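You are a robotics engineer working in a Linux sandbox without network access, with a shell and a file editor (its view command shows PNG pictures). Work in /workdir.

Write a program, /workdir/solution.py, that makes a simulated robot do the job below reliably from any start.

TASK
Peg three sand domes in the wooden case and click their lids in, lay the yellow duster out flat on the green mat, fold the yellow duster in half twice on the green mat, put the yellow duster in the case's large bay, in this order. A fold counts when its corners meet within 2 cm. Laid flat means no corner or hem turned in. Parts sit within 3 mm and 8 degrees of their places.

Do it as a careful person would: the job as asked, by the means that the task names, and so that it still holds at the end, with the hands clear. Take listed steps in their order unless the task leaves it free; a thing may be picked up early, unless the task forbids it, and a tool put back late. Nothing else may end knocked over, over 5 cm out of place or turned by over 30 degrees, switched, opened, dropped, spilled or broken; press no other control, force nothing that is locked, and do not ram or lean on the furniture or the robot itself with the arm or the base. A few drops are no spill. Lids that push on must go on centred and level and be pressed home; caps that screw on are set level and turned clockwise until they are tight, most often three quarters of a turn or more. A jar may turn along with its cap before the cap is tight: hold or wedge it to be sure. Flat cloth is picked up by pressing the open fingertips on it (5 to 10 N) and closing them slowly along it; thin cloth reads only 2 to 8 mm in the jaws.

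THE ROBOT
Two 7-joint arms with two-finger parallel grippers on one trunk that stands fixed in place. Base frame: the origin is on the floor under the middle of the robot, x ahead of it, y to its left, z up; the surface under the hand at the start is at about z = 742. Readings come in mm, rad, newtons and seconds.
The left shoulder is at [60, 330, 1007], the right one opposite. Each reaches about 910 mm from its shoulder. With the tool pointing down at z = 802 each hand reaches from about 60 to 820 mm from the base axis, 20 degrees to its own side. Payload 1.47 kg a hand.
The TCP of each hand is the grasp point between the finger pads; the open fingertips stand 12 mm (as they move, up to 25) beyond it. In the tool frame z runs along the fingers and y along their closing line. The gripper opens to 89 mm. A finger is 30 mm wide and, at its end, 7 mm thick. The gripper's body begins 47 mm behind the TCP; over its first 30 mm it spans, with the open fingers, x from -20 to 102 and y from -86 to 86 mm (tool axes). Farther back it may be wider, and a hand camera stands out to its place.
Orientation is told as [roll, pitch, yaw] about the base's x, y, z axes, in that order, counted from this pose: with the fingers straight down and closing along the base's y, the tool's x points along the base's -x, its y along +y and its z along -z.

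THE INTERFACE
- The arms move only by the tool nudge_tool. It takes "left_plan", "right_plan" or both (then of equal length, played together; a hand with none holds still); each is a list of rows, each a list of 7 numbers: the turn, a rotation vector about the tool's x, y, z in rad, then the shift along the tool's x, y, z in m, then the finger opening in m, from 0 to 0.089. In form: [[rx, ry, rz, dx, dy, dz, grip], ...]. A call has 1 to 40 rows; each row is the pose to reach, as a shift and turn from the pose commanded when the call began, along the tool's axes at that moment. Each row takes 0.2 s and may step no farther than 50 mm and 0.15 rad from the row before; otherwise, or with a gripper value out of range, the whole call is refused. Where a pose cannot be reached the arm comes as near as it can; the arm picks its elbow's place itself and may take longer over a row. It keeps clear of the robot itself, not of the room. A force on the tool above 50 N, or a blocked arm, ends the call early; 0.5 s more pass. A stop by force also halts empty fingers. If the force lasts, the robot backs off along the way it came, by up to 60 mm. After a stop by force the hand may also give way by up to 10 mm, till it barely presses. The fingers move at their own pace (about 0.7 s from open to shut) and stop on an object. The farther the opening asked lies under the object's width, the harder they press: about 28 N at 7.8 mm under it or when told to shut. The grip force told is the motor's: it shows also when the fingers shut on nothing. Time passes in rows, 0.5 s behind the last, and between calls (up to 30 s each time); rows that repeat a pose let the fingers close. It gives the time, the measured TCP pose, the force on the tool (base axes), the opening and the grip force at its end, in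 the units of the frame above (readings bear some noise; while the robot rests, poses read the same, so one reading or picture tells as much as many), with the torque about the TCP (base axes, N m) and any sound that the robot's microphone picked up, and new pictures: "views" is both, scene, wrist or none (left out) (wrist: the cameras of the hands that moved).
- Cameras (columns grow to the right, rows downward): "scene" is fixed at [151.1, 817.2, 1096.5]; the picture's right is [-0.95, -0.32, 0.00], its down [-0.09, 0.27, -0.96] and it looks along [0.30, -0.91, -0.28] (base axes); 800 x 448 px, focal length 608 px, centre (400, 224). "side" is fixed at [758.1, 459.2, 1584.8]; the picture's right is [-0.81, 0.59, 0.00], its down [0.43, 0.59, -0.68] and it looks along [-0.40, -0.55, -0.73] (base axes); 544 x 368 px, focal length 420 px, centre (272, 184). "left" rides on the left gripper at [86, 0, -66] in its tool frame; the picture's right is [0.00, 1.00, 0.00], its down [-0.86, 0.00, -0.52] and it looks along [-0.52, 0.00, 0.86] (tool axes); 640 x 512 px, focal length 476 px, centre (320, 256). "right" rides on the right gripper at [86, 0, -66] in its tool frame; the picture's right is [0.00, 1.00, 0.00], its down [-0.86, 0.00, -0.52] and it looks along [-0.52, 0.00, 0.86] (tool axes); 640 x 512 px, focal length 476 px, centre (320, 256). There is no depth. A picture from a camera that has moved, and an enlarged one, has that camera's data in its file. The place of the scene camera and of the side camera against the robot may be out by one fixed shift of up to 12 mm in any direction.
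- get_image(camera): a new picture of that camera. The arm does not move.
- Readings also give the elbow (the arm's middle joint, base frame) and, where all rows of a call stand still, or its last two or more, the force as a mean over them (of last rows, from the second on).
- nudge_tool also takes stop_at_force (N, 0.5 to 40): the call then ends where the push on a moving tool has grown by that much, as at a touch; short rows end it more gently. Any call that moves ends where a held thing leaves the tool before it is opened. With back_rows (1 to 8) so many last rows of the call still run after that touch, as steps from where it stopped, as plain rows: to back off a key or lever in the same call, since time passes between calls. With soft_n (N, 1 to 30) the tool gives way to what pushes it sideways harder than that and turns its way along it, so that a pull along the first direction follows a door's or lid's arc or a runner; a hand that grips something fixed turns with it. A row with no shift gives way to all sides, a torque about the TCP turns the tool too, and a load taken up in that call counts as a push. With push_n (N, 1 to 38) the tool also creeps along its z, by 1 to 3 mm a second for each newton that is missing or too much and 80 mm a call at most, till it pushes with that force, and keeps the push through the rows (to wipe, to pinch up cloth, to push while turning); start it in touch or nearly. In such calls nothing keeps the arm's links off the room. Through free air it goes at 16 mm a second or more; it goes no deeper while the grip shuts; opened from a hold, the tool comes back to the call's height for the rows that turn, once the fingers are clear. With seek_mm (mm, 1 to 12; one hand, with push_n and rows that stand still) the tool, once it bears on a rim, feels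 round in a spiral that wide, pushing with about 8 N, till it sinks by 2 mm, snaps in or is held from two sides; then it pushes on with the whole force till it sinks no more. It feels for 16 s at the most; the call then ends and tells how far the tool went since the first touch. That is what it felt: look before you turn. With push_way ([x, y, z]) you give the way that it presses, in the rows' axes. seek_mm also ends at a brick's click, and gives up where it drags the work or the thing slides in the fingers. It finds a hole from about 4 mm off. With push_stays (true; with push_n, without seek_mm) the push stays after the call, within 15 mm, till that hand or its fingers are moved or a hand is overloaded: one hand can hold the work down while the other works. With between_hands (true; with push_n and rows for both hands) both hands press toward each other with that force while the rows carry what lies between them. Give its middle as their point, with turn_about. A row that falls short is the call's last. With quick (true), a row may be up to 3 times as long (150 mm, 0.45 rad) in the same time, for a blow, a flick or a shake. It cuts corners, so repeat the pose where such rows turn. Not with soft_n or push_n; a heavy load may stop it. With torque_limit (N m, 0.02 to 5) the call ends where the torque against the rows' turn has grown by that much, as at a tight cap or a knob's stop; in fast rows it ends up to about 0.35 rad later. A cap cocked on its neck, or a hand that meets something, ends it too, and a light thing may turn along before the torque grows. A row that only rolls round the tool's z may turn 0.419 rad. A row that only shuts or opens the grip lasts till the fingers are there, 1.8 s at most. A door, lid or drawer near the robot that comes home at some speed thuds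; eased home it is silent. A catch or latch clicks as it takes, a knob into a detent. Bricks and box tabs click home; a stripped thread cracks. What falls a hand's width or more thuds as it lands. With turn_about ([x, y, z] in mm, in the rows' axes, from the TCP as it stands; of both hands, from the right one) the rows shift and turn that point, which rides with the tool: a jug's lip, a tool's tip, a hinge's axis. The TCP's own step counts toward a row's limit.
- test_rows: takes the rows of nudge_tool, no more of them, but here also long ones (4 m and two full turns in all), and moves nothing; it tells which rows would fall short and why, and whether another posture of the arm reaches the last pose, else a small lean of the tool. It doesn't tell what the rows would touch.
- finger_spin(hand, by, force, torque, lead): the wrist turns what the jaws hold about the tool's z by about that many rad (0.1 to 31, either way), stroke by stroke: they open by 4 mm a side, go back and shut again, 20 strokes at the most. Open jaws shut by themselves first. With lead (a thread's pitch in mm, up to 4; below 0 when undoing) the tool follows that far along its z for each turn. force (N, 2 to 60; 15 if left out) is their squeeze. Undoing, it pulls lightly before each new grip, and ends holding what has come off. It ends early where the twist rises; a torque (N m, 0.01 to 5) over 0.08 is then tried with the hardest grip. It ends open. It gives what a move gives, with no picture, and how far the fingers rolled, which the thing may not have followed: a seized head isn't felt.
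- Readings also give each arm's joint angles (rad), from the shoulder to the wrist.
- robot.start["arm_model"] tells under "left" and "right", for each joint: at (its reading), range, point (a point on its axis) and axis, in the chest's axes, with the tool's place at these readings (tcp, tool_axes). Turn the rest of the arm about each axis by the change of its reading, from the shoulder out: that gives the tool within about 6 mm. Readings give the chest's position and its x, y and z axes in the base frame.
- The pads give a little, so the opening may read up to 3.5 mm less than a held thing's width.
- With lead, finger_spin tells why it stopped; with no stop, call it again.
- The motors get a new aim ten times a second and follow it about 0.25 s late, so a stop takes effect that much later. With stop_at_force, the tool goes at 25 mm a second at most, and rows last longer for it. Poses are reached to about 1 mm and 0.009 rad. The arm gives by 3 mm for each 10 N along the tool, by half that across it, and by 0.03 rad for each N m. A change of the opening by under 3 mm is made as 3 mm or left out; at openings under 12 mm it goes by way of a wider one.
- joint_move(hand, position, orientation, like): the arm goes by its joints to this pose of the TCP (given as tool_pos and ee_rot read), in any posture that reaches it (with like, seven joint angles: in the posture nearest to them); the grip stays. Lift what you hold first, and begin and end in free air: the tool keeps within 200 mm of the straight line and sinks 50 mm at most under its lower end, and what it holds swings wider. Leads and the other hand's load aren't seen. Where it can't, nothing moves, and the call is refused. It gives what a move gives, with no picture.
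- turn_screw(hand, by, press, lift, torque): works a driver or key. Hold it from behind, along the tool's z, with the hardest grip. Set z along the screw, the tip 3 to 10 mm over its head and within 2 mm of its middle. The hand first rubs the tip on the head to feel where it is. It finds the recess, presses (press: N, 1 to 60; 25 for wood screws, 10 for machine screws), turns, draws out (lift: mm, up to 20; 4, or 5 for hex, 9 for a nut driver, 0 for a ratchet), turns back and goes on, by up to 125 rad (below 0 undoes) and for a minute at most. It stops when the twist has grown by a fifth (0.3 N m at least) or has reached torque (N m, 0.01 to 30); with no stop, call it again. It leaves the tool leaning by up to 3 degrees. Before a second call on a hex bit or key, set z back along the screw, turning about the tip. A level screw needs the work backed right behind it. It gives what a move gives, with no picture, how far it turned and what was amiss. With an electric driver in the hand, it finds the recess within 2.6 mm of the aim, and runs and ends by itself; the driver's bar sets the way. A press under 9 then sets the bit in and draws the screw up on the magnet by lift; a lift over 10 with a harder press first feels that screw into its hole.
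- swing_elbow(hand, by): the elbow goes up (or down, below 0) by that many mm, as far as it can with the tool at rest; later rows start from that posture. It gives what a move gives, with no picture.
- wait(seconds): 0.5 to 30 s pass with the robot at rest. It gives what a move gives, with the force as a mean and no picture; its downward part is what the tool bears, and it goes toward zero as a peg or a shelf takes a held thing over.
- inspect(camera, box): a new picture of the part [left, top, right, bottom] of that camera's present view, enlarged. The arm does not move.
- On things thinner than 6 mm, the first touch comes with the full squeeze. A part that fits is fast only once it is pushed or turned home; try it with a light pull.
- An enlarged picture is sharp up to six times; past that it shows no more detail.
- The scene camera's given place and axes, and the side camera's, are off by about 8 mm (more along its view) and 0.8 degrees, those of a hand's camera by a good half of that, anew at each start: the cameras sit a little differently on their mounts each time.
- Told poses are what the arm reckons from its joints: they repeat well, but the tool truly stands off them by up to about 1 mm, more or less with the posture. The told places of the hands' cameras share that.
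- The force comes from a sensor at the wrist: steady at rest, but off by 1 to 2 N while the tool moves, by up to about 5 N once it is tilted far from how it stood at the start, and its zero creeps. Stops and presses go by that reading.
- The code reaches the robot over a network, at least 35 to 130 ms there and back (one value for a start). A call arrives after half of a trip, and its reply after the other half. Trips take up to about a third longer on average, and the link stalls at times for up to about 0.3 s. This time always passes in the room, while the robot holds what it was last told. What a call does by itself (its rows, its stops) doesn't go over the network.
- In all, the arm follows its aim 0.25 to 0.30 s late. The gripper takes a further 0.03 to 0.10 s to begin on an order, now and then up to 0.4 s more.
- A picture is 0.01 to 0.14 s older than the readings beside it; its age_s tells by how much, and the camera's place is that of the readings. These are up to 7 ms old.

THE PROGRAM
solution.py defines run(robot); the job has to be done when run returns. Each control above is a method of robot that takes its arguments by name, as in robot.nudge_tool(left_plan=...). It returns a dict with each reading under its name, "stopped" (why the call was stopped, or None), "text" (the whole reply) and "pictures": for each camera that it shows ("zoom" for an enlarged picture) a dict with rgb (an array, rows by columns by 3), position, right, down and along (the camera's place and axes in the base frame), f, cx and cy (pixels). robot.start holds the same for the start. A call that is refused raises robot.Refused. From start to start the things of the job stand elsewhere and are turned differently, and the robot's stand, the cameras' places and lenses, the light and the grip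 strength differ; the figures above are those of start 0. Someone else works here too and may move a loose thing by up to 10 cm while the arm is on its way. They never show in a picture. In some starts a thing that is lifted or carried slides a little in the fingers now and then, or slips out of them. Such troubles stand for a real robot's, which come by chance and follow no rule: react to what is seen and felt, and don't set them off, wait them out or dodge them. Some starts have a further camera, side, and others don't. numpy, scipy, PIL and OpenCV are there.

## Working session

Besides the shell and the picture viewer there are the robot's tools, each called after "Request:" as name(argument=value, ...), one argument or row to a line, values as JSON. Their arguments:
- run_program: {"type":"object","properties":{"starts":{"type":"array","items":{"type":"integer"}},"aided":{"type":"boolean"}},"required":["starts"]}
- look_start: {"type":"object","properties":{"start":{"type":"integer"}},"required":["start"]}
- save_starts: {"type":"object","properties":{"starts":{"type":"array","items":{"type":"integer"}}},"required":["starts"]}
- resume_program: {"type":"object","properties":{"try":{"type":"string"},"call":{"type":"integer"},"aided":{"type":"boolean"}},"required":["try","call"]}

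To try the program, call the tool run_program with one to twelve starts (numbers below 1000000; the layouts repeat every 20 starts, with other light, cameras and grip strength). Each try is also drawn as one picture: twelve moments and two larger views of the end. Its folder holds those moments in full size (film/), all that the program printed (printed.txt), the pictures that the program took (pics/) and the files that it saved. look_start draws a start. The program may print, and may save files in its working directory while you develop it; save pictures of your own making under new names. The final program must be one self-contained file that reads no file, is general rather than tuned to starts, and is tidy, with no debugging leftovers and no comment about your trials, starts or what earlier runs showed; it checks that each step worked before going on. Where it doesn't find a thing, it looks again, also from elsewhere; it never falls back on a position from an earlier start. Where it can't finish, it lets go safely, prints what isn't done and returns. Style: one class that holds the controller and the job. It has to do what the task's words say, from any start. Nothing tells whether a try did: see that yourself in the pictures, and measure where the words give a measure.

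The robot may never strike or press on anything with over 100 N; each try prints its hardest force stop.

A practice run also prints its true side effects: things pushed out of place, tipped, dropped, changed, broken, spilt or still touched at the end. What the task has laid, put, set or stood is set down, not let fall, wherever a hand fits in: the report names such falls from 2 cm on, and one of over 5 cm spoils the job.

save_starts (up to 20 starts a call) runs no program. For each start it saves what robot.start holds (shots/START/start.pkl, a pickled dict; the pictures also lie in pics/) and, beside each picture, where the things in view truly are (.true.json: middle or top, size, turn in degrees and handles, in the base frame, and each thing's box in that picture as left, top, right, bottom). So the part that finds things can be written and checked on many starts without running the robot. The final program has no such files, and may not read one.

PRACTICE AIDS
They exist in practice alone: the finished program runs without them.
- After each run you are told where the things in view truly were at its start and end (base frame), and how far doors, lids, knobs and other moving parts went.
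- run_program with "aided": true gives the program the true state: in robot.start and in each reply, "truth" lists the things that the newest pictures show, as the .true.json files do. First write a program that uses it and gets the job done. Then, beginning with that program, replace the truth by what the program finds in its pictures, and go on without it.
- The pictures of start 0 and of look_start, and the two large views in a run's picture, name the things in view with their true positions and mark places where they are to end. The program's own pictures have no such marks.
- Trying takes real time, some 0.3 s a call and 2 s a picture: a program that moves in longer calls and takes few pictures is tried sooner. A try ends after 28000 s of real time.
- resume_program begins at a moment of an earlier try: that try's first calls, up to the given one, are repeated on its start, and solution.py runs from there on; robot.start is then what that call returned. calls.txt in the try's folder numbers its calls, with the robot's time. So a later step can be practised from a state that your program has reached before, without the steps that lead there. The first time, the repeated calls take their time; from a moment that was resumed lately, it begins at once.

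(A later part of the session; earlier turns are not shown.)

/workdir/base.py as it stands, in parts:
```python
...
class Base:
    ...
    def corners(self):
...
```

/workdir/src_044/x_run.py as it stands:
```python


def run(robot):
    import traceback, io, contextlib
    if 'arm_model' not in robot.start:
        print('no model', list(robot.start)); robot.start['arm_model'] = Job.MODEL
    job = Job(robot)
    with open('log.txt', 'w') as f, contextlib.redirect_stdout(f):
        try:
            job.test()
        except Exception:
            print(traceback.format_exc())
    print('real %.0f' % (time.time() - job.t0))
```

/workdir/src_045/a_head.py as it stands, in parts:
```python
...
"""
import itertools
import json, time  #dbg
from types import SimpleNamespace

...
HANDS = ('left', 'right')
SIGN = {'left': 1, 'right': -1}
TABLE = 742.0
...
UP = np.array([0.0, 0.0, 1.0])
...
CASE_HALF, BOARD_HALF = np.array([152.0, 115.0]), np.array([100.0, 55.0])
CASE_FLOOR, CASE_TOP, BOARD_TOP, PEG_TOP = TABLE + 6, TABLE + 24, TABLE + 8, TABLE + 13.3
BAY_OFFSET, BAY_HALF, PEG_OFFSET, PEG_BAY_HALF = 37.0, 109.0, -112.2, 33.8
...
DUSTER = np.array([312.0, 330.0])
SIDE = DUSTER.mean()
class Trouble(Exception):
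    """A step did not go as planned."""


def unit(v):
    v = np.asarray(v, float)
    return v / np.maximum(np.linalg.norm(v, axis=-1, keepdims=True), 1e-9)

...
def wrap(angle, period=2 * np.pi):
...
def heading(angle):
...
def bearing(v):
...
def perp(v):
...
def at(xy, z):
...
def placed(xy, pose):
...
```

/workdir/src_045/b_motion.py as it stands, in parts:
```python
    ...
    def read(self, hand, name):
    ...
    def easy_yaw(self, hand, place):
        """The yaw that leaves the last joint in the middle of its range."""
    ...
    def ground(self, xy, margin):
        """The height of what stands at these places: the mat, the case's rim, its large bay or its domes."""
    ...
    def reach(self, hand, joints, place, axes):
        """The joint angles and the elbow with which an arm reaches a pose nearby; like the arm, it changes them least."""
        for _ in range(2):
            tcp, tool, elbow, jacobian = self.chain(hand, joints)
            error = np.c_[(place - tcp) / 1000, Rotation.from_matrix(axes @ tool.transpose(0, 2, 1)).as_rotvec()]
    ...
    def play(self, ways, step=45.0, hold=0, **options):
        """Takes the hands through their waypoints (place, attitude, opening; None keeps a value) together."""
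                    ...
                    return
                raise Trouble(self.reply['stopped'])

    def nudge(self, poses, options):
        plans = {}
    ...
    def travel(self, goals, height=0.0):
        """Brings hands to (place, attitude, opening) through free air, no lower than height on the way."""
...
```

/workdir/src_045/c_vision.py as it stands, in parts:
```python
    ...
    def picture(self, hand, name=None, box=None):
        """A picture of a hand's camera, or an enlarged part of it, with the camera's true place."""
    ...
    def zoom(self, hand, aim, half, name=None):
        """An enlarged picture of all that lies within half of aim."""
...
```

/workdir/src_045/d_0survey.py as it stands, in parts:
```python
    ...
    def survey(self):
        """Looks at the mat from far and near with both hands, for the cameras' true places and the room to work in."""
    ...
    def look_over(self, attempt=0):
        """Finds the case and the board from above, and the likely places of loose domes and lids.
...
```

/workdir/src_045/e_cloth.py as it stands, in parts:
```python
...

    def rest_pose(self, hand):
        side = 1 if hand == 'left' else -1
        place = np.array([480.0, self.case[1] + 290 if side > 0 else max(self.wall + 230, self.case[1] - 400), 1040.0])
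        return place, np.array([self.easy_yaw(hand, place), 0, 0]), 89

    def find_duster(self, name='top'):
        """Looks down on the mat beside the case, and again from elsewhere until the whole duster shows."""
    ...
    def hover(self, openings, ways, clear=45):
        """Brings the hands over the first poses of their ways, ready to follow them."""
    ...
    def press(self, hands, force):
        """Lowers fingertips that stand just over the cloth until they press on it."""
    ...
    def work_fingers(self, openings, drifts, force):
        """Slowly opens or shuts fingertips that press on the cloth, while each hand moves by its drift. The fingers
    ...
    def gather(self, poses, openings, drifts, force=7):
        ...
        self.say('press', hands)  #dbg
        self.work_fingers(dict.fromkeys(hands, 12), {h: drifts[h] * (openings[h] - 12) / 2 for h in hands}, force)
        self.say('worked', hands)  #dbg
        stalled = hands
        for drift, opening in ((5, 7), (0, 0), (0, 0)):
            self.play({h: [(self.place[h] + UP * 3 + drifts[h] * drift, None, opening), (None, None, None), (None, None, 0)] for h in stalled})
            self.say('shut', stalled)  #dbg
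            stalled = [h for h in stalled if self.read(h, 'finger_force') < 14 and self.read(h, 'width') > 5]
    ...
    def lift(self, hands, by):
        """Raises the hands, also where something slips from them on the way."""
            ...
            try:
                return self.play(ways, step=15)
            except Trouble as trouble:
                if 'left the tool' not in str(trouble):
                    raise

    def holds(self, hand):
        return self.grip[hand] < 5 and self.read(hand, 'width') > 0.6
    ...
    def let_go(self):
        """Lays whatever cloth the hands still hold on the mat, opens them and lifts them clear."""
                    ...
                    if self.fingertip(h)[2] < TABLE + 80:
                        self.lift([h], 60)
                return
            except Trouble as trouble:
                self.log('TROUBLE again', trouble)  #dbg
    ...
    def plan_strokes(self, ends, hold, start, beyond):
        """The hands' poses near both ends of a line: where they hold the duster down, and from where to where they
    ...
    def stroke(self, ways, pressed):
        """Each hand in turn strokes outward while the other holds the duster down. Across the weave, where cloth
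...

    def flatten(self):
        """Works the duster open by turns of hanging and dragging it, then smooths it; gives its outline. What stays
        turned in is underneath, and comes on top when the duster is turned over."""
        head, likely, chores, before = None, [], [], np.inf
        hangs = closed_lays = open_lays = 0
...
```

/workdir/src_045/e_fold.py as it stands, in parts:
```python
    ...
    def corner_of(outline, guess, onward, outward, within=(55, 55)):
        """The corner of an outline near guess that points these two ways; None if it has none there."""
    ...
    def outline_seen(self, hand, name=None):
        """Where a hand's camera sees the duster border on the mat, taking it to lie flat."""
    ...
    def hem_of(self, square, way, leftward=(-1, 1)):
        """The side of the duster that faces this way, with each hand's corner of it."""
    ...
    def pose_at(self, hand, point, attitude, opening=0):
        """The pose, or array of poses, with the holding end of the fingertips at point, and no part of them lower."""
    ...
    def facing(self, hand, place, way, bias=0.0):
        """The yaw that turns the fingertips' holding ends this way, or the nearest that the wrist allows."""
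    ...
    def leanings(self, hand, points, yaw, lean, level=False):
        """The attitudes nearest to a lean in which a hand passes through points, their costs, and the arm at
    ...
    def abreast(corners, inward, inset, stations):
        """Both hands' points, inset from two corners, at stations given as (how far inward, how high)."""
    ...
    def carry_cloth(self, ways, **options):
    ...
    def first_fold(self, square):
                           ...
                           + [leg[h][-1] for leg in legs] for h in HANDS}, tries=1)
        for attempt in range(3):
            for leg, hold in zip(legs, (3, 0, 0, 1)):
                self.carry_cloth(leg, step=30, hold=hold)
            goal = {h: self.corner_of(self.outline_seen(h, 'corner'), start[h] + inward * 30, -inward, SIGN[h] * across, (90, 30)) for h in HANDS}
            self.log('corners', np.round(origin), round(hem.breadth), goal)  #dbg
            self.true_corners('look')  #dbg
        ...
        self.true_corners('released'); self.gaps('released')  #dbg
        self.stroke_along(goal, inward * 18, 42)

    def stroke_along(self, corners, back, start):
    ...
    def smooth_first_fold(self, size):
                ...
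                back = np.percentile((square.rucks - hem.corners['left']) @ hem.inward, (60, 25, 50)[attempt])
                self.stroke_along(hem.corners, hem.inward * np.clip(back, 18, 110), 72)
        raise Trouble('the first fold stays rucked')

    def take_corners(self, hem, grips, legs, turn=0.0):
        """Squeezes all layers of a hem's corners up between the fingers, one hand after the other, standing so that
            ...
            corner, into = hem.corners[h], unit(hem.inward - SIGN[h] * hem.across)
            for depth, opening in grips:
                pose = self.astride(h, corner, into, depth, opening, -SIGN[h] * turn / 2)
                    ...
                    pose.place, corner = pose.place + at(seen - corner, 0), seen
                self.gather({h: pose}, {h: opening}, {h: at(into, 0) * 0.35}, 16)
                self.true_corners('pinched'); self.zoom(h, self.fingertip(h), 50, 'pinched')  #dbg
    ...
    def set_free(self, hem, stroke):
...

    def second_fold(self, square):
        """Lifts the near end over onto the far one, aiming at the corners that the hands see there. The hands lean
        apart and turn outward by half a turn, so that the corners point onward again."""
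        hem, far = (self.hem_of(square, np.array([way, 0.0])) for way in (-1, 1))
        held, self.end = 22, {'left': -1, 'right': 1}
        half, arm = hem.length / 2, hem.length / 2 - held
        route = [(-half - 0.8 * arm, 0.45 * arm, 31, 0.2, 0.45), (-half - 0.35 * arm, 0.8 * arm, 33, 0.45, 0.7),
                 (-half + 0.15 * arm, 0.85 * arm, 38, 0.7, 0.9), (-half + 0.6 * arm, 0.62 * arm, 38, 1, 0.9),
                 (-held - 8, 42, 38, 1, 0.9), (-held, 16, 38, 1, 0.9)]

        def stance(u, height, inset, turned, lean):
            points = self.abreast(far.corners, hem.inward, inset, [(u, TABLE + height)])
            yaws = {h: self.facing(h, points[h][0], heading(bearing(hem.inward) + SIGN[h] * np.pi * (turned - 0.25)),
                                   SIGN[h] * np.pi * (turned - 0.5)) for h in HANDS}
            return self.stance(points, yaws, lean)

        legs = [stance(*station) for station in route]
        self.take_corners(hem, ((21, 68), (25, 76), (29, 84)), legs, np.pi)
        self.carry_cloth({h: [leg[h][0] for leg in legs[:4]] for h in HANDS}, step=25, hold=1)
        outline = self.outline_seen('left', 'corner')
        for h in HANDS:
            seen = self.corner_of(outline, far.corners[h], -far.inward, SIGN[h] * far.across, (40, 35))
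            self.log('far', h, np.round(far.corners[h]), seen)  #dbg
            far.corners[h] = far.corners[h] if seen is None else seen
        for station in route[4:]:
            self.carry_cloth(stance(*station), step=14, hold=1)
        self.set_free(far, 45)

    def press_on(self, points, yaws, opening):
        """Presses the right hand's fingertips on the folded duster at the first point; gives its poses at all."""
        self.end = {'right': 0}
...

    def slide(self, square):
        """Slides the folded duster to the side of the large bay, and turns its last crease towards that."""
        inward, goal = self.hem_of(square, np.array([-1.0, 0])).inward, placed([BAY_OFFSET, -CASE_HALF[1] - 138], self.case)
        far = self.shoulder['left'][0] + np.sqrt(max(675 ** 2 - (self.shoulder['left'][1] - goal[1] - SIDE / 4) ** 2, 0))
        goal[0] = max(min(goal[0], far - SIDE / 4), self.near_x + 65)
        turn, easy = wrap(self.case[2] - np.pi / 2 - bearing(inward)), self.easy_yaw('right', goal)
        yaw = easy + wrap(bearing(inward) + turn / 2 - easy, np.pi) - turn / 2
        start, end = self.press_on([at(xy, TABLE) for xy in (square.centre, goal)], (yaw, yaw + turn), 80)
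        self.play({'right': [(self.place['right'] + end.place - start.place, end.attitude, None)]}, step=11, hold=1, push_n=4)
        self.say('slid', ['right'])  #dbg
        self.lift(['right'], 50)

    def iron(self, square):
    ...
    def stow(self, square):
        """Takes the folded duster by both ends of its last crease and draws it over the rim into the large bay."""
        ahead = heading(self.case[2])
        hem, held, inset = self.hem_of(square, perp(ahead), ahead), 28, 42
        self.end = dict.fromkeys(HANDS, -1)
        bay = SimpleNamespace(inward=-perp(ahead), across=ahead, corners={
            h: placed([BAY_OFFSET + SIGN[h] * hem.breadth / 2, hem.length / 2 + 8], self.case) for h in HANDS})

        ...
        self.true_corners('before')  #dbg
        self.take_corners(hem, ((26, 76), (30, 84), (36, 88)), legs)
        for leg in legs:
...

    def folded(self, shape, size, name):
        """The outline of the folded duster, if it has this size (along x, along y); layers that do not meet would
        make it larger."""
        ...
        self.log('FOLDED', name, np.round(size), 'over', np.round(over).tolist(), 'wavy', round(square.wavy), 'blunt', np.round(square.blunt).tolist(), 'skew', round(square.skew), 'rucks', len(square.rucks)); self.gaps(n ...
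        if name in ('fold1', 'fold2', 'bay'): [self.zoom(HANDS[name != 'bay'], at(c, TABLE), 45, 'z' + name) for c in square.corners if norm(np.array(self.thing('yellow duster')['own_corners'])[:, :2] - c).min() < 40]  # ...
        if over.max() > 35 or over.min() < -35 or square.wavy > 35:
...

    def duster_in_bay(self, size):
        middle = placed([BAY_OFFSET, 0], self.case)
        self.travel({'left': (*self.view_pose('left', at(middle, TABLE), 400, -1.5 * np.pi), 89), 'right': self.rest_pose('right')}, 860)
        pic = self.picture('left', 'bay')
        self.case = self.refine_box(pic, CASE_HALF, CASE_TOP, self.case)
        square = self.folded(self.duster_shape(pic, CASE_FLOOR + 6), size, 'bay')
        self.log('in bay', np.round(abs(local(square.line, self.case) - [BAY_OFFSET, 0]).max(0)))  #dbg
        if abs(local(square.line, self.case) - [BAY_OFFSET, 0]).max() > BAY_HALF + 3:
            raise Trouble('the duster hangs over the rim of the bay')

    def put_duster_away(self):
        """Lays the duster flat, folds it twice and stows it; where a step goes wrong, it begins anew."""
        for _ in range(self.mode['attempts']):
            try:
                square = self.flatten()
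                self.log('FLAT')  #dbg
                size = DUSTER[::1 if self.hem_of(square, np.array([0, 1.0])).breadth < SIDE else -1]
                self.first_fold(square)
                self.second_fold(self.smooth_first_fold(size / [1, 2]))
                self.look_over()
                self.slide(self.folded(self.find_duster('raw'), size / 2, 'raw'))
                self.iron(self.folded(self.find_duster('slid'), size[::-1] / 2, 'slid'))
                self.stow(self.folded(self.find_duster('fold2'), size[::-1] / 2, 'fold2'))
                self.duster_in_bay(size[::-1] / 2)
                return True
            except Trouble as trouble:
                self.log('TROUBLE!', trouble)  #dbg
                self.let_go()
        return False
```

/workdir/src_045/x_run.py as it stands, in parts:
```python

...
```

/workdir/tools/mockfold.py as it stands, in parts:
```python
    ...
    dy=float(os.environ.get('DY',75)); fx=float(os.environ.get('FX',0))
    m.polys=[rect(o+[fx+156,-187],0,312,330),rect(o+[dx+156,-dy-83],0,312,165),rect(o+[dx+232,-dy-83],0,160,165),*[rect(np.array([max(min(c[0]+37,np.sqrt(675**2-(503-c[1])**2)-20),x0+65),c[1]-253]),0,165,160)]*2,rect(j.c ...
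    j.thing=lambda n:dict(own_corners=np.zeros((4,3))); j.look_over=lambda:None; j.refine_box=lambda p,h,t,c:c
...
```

```bash
cd /workdir; grep -n "left the tool\|rest_pose" src/d_*.py src/c_*.py; cat tools/ed.py; cat > tools/e3.py <<'E'
from ed import *
H,M,C,F='/workdir/src/a_head.py','/workdir/src/b_motion.py','/workdir/src/e_cloth.py','/workdir/src/e_fold.py'
sub(H,'''    """A step did not go as planned."""
''','''    """A step did not go as planned."""


class Slipped(Trouble):
    """What a hand held has left it."""
''')
sub(H,'import itertools\n','import itertools\nfrom contextlib import suppress\n')
sub(M,'''                raise Trouble(self.reply['stopped'])

    def nudge''','''                raise (Slipped if 'left the tool' in self.reply['stopped'] else Trouble)(self.reply['stopped'])

    def nudge''')
meth(C,'rest_pose','''    def rest_pose(self, hand):
        place = np.array([480, self.case[1] + 290, 1040] if hand == 'left' else [560, self.wall + 230, 1040])
        return place, np.array([self.easy_yaw(hand, place), 0, 0]), 89
''')
sub(C,'''        self.work_fingers(dict.fromkeys(hands, 12), {h: drifts[h] * (openings[h] - 12) / 2 for h in hands}, force)
''','''        with suppress(Slipped):
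            self.work_fingers(dict.fromkeys(hands, 12), {h: drifts[h] * (openings[h] - 12) / 2 for h in hands}, force)
''')
sub(C,'''            self.play({h: [(self.place[h] + UP * 3 + drifts[h] * drift, None, opening), (None, None, None), (None, None, 0)] for h in stalled})
''','''            with suppress(Slipped):
                self.play({h: [(self.place[h] + UP * 3 + drifts[h] * drift, None, opening), (None, None, None), (None, None, 0)]
                           for h in stalled})
''')
sub(C,'''            try:
                return self.play(ways, step=15)
            except Trouble as trouble:
                if 'left the tool' not in str(trouble):
                    raise
''','''            with suppress(Slipped):
                return self.play(ways, step=15)
''')
sub(C,'''                        self.lift([h], 60)
                return
''','''                        self.lift([h], 60)
                return self.travel({'left': self.rest_pose('left')}, 860)
''')
sub(C,"def flatten(self):","def flatten(self, likely):")
sub(C,"head, likely, chores, before = None, [], [], np.inf","head, chores, before = None, [], np.inf")
sub(F,'''        for attempt in range(3):
            for leg, hold in zip(legs, (3, 0, 0, 1)):''','''        for _ in range(2):
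            for leg, hold in zip(legs, (3, 0, 0, 1)):''')
sub(F,'''            goal = {h: self.corner_of(self.outline_seen(h, 'corner'), start[h] + inward * 30, -inward, SIGN[h] * across, (90, 30)) for h in HANDS}
''','''            outlines = {h: self.outline_seen(h, 'corner') for h in HANDS}
            goal = {h: self.corner_of(outlines[h], start[h] + inward * 30, -inward, SIGN[h] * across, (90, 45)) for h in HANDS}
''')
sub(F,'''        self.stroke_along(goal, inward * 18, 42)
''','''        self.travel({'left': self.rest_pose('left')}, 860)
        for h in HANDS[::-1]:
            self.iron('right', goal[h], SIGN[h] * unit(line) - 0.35 * inward, 70)
''')
meth(F,'stroke_along','')
sub(F,'''                self.stroke_along(hem.corners, hem.inward * np.clip(back, 18, 110), 72)
''','''                ways = self.plan_strokes(np.array([hem.corners[h] + hem.inward * np.clip(back, 18, 110) for h in HANDS]), 80, 72, -8)
                if ways:
                    self.stroke(ways, True)
''')
sub(F,"{h: at(into, 0) * 0.35}, 16)","{h: at(into, 0) * 0.35}, 8)")
meth(F,'second_fold','''    def second_fold(self, square):
        """Lifts the near end over onto the far one, aiming at the corners that the hands see there. The hands lean
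        apart and turn outward by half a turn, so that the corners point onward again."""
        hem, far = (self.hem_of(square, np.array([way, 0.0])) for way in (-1, 1))
        held, slack, self.end = 25, 0.0, {'left': -1, 'right': 1}
        half, arm = hem.length / 2, hem.length / 2 - held
        route = [(-half - 0.8 * arm, 0.45 * arm, 36, 0.2, 0.45), (-half - 0.35 * arm, 0.8 * arm, 38, 0.45, 0.7),
                 (-half + 0.15 * arm, 0.85 * arm, 41, 0.7, 0.9), (-half + 0.6 * arm, 0.62 * arm, 41, 1, 0.9),
                 (-held - 8, 42, 41, 1, 0.9), (-held, 16, 41, 1, 0.9)]

        def stance(u, height, inset, turned, lean):
            points = self.abreast(far.corners, hem.inward, inset + slack, [(u, TABLE + height)])
            yaws = {h: self.facing(h, points[h][0], heading(bearing(hem.inward) + SIGN[h] * np.pi * (turned - 0.25)),
                                   SIGN[h] * np.pi * (turned - 0.5)) for h in HANDS}
            return self.stance(points, yaws, lean)

        self.take_corners(hem, [stance(*station) for station in route], np.pi)
        for k, station in enumerate(route):
            if k == 4:
                outline = self.outline_seen('left', 'corner')
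                for h in HANDS:
                    seen = self.corner_of(outline, far.corners[h], -far.inward, SIGN[h] * far.across, (40, 35))
                    self.log('far', h, np.round(far.corners[h]), seen)  #dbg
                    far.corners[h] = far.corners[h] if seen is None else seen
            self.carry_cloth(stance(*station), step=25 if k < 4 else 14, hold=1)
            pull = (self.read('right', 'wrist_force') - self.read('left', 'wrist_force'))[:2] @ hem.across / 2
            self.log('pull', round(pull, 1), round(slack, 1), [float(self.read(h, 'width')) for h in HANDS])  #dbg
            slack += 0.6 * max(pull - 2.5, 0)
        self.set_free(far, 45)
''')
sub(F,"def take_corners(self, hem, grips, legs, turn=0.0):","def take_corners(self, hem, legs, turn=0.0):")
sub(F,"for depth, opening in grips:","for depth, opening in ((self.mode['deep'], 2 * self.mode['deep'] + 26), (31, 88), (35, 88)):")
meth(F,'press_on','''    def press_on(self, hand, points, yaws, opening, cant=0.0):
        """Presses a hand's fingertips on the folded duster at the first point; gives its poses at all."""
        self.end = {hand: 0}
        way = [self.pose_at(hand, point, self.leanings(hand, point[None], yaw, 0.0, True)[0][0] + cant, opening)
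               for point, yaw in zip(points, yaws)]
        self.hover({hand: opening}, {hand: way}, 50)
        self.play({hand: [(way[0].place + UP * 12, way[0].attitude, None)]}, step=20)
        self.press([hand], 4)
        self.say('press', [hand])  #dbg
        return way
''')
meth(F,'slide','''    def slide(self, square):
        """Slides the folded duster to the side of the large bay."""
        inward, goal = self.hem_of(square, np.array([-1.0, 0])).inward, placed([BAY_OFFSET, -CASE_HALF[1] - 138], self.case)
        far = self.shoulder['left'][0] + np.sqrt(max(675 ** 2 - (self.shoulder['left'][1] - goal[1] - SIDE / 4) ** 2, 0))
        goal[0] = max(min(goal[0], far - SIDE / 4), self.near_x + 65)
        turn, easy = wrap(self.case[2] - bearing(inward)), self.easy_yaw('right', goal)
        yaw = easy + wrap(bearing(inward) - easy, np.pi / 2)
        start, end = self.press_on('right', [at(xy, TABLE) for xy in (square.centre, goal)], (yaw, yaw + turn), 80)
        self.play({'right': [(self.place['right'] + end.place - start.place, end.attitude, None)]}, step=11, hold=1, push_n=4)
        self.say('slid', ['right'])  #dbg
        self.lift(['right'], 50)
''')
meth(F,'iron','''    def iron(self, hand, corner, out, length=62):
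        """Flattens a corner that has been pinched: of two fingertips on the duster, the inner one holds it down while
        the outer one strokes out to the corner."""
        out, easy, floor = unit(out), self.easy_yaw(hand, corner), min(self.ground(corner - unit(out) * 60, 0), CASE_FLOOR)
        self.press_on(hand, [at(corner - out * (length + 14), floor)], [easy + wrap(bearing(perp(out)) - easy, np.pi)], 12,
                      np.r_[0, out * (self.mode['cant'] if floor == TABLE else 0.025)])
        self.work_fingers({hand: 12 + length}, {hand: at(out, 0) * length / 2}, 4)
        self.say('ironed', [hand])  #dbg
        self.lift([hand], 45)
        self.true_corners('ironed'); self.gaps('ironed'); self.zoom(hand, at(corner, TABLE), 55, 'ironed')  #dbg

    def iron_corners(self, square, hand, sides):
        """Irons these corners of the twice folded duster's far side."""
        hem = self.hem_of(square, np.array([1.0, 0]))
        for side in sides:
            self.iron(hand, hem.corners[side], SIGN[side] * hem.across - hem.inward)
''')
sub(F,'"""Takes the folded duster by both ends of its last crease and draws it over the rim into the large bay."""','"""Takes the folded duster by both ends of its open side and draws it over the rim into the large bay."""')
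sub(F,"self.take_corners(hem, ((26, 76), (30, 84), (36, 88)), legs)","self.take_corners(hem, legs)")
sub(F,"hem, held, inset = self.hem_of(square, perp(ahead), ahead), 28, 42","hem, held, inset = self.hem_of(square, perp(ahead), ahead), 30, 43")
sub(F,"hem.length / 2 + 8]","hem.length / 2 + 2]")
sub(F,'''            raise Trouble('the duster hangs over the rim of the bay')
''','''            raise Trouble('the duster hangs over the rim of the bay')
        return square
''')
sub(F,"def duster_in_bay(self, size):","def duster_in_bay(self, size, name='bay'):")
sub(F,"pic = self.picture('left', 'bay')","pic = self.picture('left', name)")
sub(F,"size, 'bay')\n","size, name)\n")
sub(F,"if name in ('fold1', 'fold2', 'bay'): [self.zoom(HANDS[name != 'bay']","if name in ('fold1', 'fold2', 'bay', 'bay0'): [self.zoom(HANDS[name[:3] != 'bay']")
meth(F,'put_duster_away','''    def put_duster_away(self):
        """Lays the duster flat, folds it twice and stows it; where a step goes wrong, it begins anew."""
        for _ in range(self.mode['attempts']):
            try:
                square = self.flatten(self.hints)
                self.hints = [(unit([way, 1]), 0.7) for way in (-0.8, 0.8)]
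                self.log('FLAT')  #dbg
                size = DUSTER[::1 if self.hem_of(square, np.array([0, 1.0])).breadth < SIDE else -1]
                self.first_fold(square)
                self.second_fold(self.smooth_first_fold(size / [1, 2]))
                self.look_over()
                self.slide(self.folded(self.find_duster('raw'), size / 2, 'raw'))
                self.iron_corners(self.folded(self.find_duster('slid'), size / 2, 'slid'), 'right', HANDS)
                self.stow(self.folded(self.find_duster('fold2'), size / 2, 'fold2'))
                self.iron_corners(self.duster_in_bay(size / 2, 'bay0'), 'left', ['left'])
                self.duster_in_bay(size / 2)
                return True
            except Trouble as trouble:
                self.log('TROUBLE!', trouble)  #dbg
                self.let_go()
        return False
''')
E
cd tools; python3 e3.py; cat > ../src/x_full.py <<'E'


    MODE = dict(parts=12, film=False, rounds=45, over=2, attempts=1, height=65, cant=0.0, deep=27, limit=760)
    hints = []

    def test(self):
        self.mode = dict(self.MODE)
        self.survey()
        self.look_over()
        pick = int(abs(self.mounts['left'][0]) * 1000)
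        while self.reply['t'] < self.mode['limit'] - 150:
            pick += 1
            self.mode.update(cant=(0.0, 0.025)[pick % 2])
            self.log('MODE', self.mode)
            self.log('DONE', self.put_duster_away())
        self.travel({h: self.rest_pose(h) for h in HANDS}, 860)
E
sed -i "s|MODE.\*height': (\\\\d+)|MODE.*cant': ([\\\\d.]+)|; s|'\[h%s\]'|'[c%s]'|" sum.py; sed -n 5,6p sum.py
sed -i 's/,0,165,160)\]\*2,rect(j.case\[:2\]+\[37,0\],0,160,165)\]/,0,160,165)]*2,*[rect(j.case[:2]+[37,0],0,160,165)]*2]/' mockfold.py; ./build.sh x_full.py; SHOW="astrid way" timeout 500 python3 mockfold.py 0 6 15 2 13 14 18 2>&1 | tail -70; grep -n "flatten" mockflat.py
```

```text
src/d_0survey.py:166:            self.travel({'left': (*pose, 89), 'right': self.rest_pose('right')}, 860)
import re
def sub(f,a,b):
    f='/workdir/src/'+f; s=open(f).read(); assert s.count(a)==1,(f,a,s.count(a)); open(f,'w').write(s.replace(a,b))
def meth(f,name,new):
    f='/workdir/src/'+f; s=open(f).read()
    m=re.search(r'(    @staticmethod\n)?    def '+name+r'\(.*?(?=\n    def |\n    @static|\n    # ---|\Z)',s,re.S); assert m,name
    open(f,'w').write(s[:m.start()]+new.strip('\n')+'\n'+s[m.end():] if new else s[:m.start()]+s[m.end()+1:])
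        m=re.search(r"MODE.*cant': ([\d.]+)",l)
        if m: out.append('[c%s]'%m.groups())
===== 0 [390.0, 50.0, 754.0]
astride left [-6.94 -0.06  0.05] 0
astride right [-2.36 -0.06 -0.06] 0
way [-6.94  0.1  -0.2 ] 35
astride left [-2.36  0.06  0.06] 0
astride right [-0.79 -0.06  0.06] 0
way [-2.36 -0.35 -0.1 ] 30
True cpu 5.197371244430542 margin 225.93236953519659
===== 6 [440.0, 0.0, 754.0]
astride left [-6.97 -0.06  0.05] 0
astride right [-2.36 -0.06 -0.06] 0
way [-6.97  0.1  -0.2 ] 35
astride left [-2.36  0.06  0.06] 0
astride right [-0.79 -0.06  0.06] 0
way [-2.36 -0.35 -0.2 ] 41
True cpu 4.951498746871948 margin 298.54529448975586
===== 15 [540.0, 200.0, 754.0]
astride left [-6.68 -0.07  0.03] 0
astride right [-2.36 -0.06 -0.06] 0
way [-6.68  0.15 -0.15] 31
astride left [-2.35  0.06  0.06] 0
astride right [-0.78 -0.06  0.06] 0
way [-2.35 -0.35 -0.4 ] 44
True cpu 5.103687524795532 margin 156.2152251433202
===== 2 [390.0, 150.0, 754.0]
astride left [-6.78 -0.07  0.04] 0
astride right [-2.36 -0.06 -0.06] 0
way [-6.78  0.15 -0.15] 32
astride left [-2.35  0.06  0.06] 0
astride right [-0.78 -0.06  0.06] 0
way [-2.35 -0.4  -0.1 ] 33
True cpu 4.6772966384887695 margin 165.8619695057107
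===== 13 [490.0, 50.0, 754.0]
astride left [-6.94 -0.06  0.05] 0
astride right [-2.36 -0.06 -0.06] 0
way [-6.94  0.1  -0.2 ] 34
astride left [-2.36  0.06  0.06] 0
astride right [-0.79 -0.06  0.06] 0
way [-2.36 -0.3  -0.25] 30
   LIMIT right [470.0, 122.0, 794.0] [3.19, -0.85, -2.16, 1.85, -1.32, 0.85, -0.64]
   LIMIT right [470.0, 122.0, 798.0] [3.19, -0.84, -2.15, 1.85, -1.31, 0.85, -0.65]
   LIMIT right [462.0, 124.0, 798.0] [3.19, -0.83, -2.15, 1.86, -1.31, 0.86, -0.63]
   LIMIT right [462.0, 124.0, 821.0] [3.17, -0.8, -2.11, 1.86, -1.26, 0.88, -0.66]
   LIMIT right [462.0, 124.0, 860.0] [3.13, -0.74, -2.04, 1.86, -1.18, 0.92, -0.72]
True cpu 5.263257265090942 margin 174.27585272522344
===== 14 [440.0, 200.0, 754.0]
astride left [-6.68 -0.07  0.03] 0
astride right [-2.36 -0.06 -0.06] 0
way [-6.68  0.15 -0.15] 31
astride left [-2.35  0.06  0.06] 0
astride right [-0.78 -0.06  0.06] 0
way [-2.35 -0.45 -0.15] 34
True cpu 5.991653203964233 margin 156.19538025013907
===== 18 [540.0, 200.0, 754.0]
astride left [-6.68 -0.07  0.03] 0
astride right [-2.36 -0.06 -0.06] 0
way [-6.68  0.15 -0.15] 31
astride left [-2.35  0.06  0.06] 0
astride right [-0.78 -0.06  0.06] 0
way [-2.35 -0.35 -0.4 ] 45
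True cpu 5.587378740310669 margin 156.3437941774365
15:    print(bool(j.flatten()),'cpu',time.time()-t,'margin',m.marg)Traceback (most recent call last):
  File "/workdir/tools/e3.py", line 3, in <module>
    sub(H,'''    """A step did not go as planned."""
    ~~~^^^^^^^^^^^^^^^^^^^^^^^^^^^^^^^^^^^^^^^^^^^^^
    ''','''    """A step did not go as planned."""
    ^^^^^^^^^^^^^^^^^^^^^^^^^^^^^^^^^^^^^^^^^^^^^^
    ...<3 lines>...
        """What a hand held has left it."""
        ^^^^^^^^^^^^^^^^^^^^^^^^^^^^^^^^^^^
    ''')
    ^^^^
  File "/workdir/tools/ed.py", line 3, in sub
    f='/workdir/src/'+f; s=open(f).read(); assert s.count(a)==1,(f,a,s.count(a)); open(f,'w').write(s.replace(a,b))
                           ~~~~^^^
FileNotFoundError: [Errno 2] No such file or directory: '/workdir/src//workdir/src/a_head.py'
```

```bash
cd /workdir/tools; sed -i "s|'/workdir/src/\([a-z_]*.py\)'|'\1'|g" e3.py; python3 e3.py && ./build.sh x_full.py && sed -i 's/j.flatten()/j.flatten([])/' mockflat.py && SHOW="way elbow" timeout 550 python3 mockfold.py 0 6 15 2 13 14 18 5 7 1 2>&1 | tail -70
```

```text
===== 0 [390.0, 50.0, 754.0]
way [-6.94  0.15 -0.25] 32
way [-2.36 -0.4  -0.1 ] 40
elbow left 2 [13. 36.]
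True cpu 4.163503885269165 margin 249.81544991280202
===== 6 [440.0, 0.0, 754.0]
way [-6.97  0.15 -0.25] 32
way [-2.36 -0.35 -0.2 ] 40
elbow left 4 [12. 39.]
True cpu 4.801806926727295 margin 286.40228054390633
===== 15 [540.0, 200.0, 754.0]
elbow right 3 [ 1. 44.]
way [-6.68  0.2  -0.2 ] 29
way [-2.35 -0.35 -0.4 ] 43
True cpu 4.80640435218811 margin 170.69127594070176
===== 2 [390.0, 150.0, 754.0]
way [-6.78  0.2  -0.2 ] 30
elbow right 3 [-3. 38.]
way [-2.35 -0.4  -0.1 ] 31
elbow left 3 [ 6. 39.]
True cpu 5.630667209625244 margin 152.3818218884553
===== 13 [490.0, 50.0, 754.0]
way [-6.94  0.15 -0.25] 32
way [-2.36 -0.35 -0.3 ] 43
True cpu 5.073753595352173 margin 250.11214356855692
===== 14 [440.0, 200.0, 754.0]
elbow right 3 [ 1. 44.]
way [-6.68  0.2  -0.2 ] 29
way [-2.35 -0.45 -0.15] 33
elbow left -3 [12. 39.]
True cpu 5.091389179229736 margin 170.66189285249726
===== 18 [540.0, 200.0, 754.0]
elbow right 3 [ 1. 44.]
way [-6.68  0.2  -0.2 ] 29
way [-2.35 -0.35 -0.4 ] 43
True cpu 5.4053261280059814 margin 170.78567144737326
===== 5 [490.0, 150.0, 754.0]
way [-6.78  0.2  -0.2 ] 30
elbow right 3 [-6. 37.]
way [-2.36 -0.35 -0.3 ] 35
elbow left 5 [14. 35.]
True cpu 5.6034722328186035 margin 150.49337170971125
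===== 7 [440.0, 100.0, 754.0]
way [-6.87  0.15 -0.25] 30
way [-2.35 -0.4  -0.1 ] 35
elbow left -3 [13. 38.]
True cpu 5.438264846801758 margin 194.64329465053856
===== 1 [390.0, 50.0, 754.0]
way [-6.94  0.15 -0.25] 32
way [-2.36 -0.4  -0.1 ] 40
elbow left 2 [13. 36.]
True cpu 5.00061297416687 margin 250.0347618347016
```

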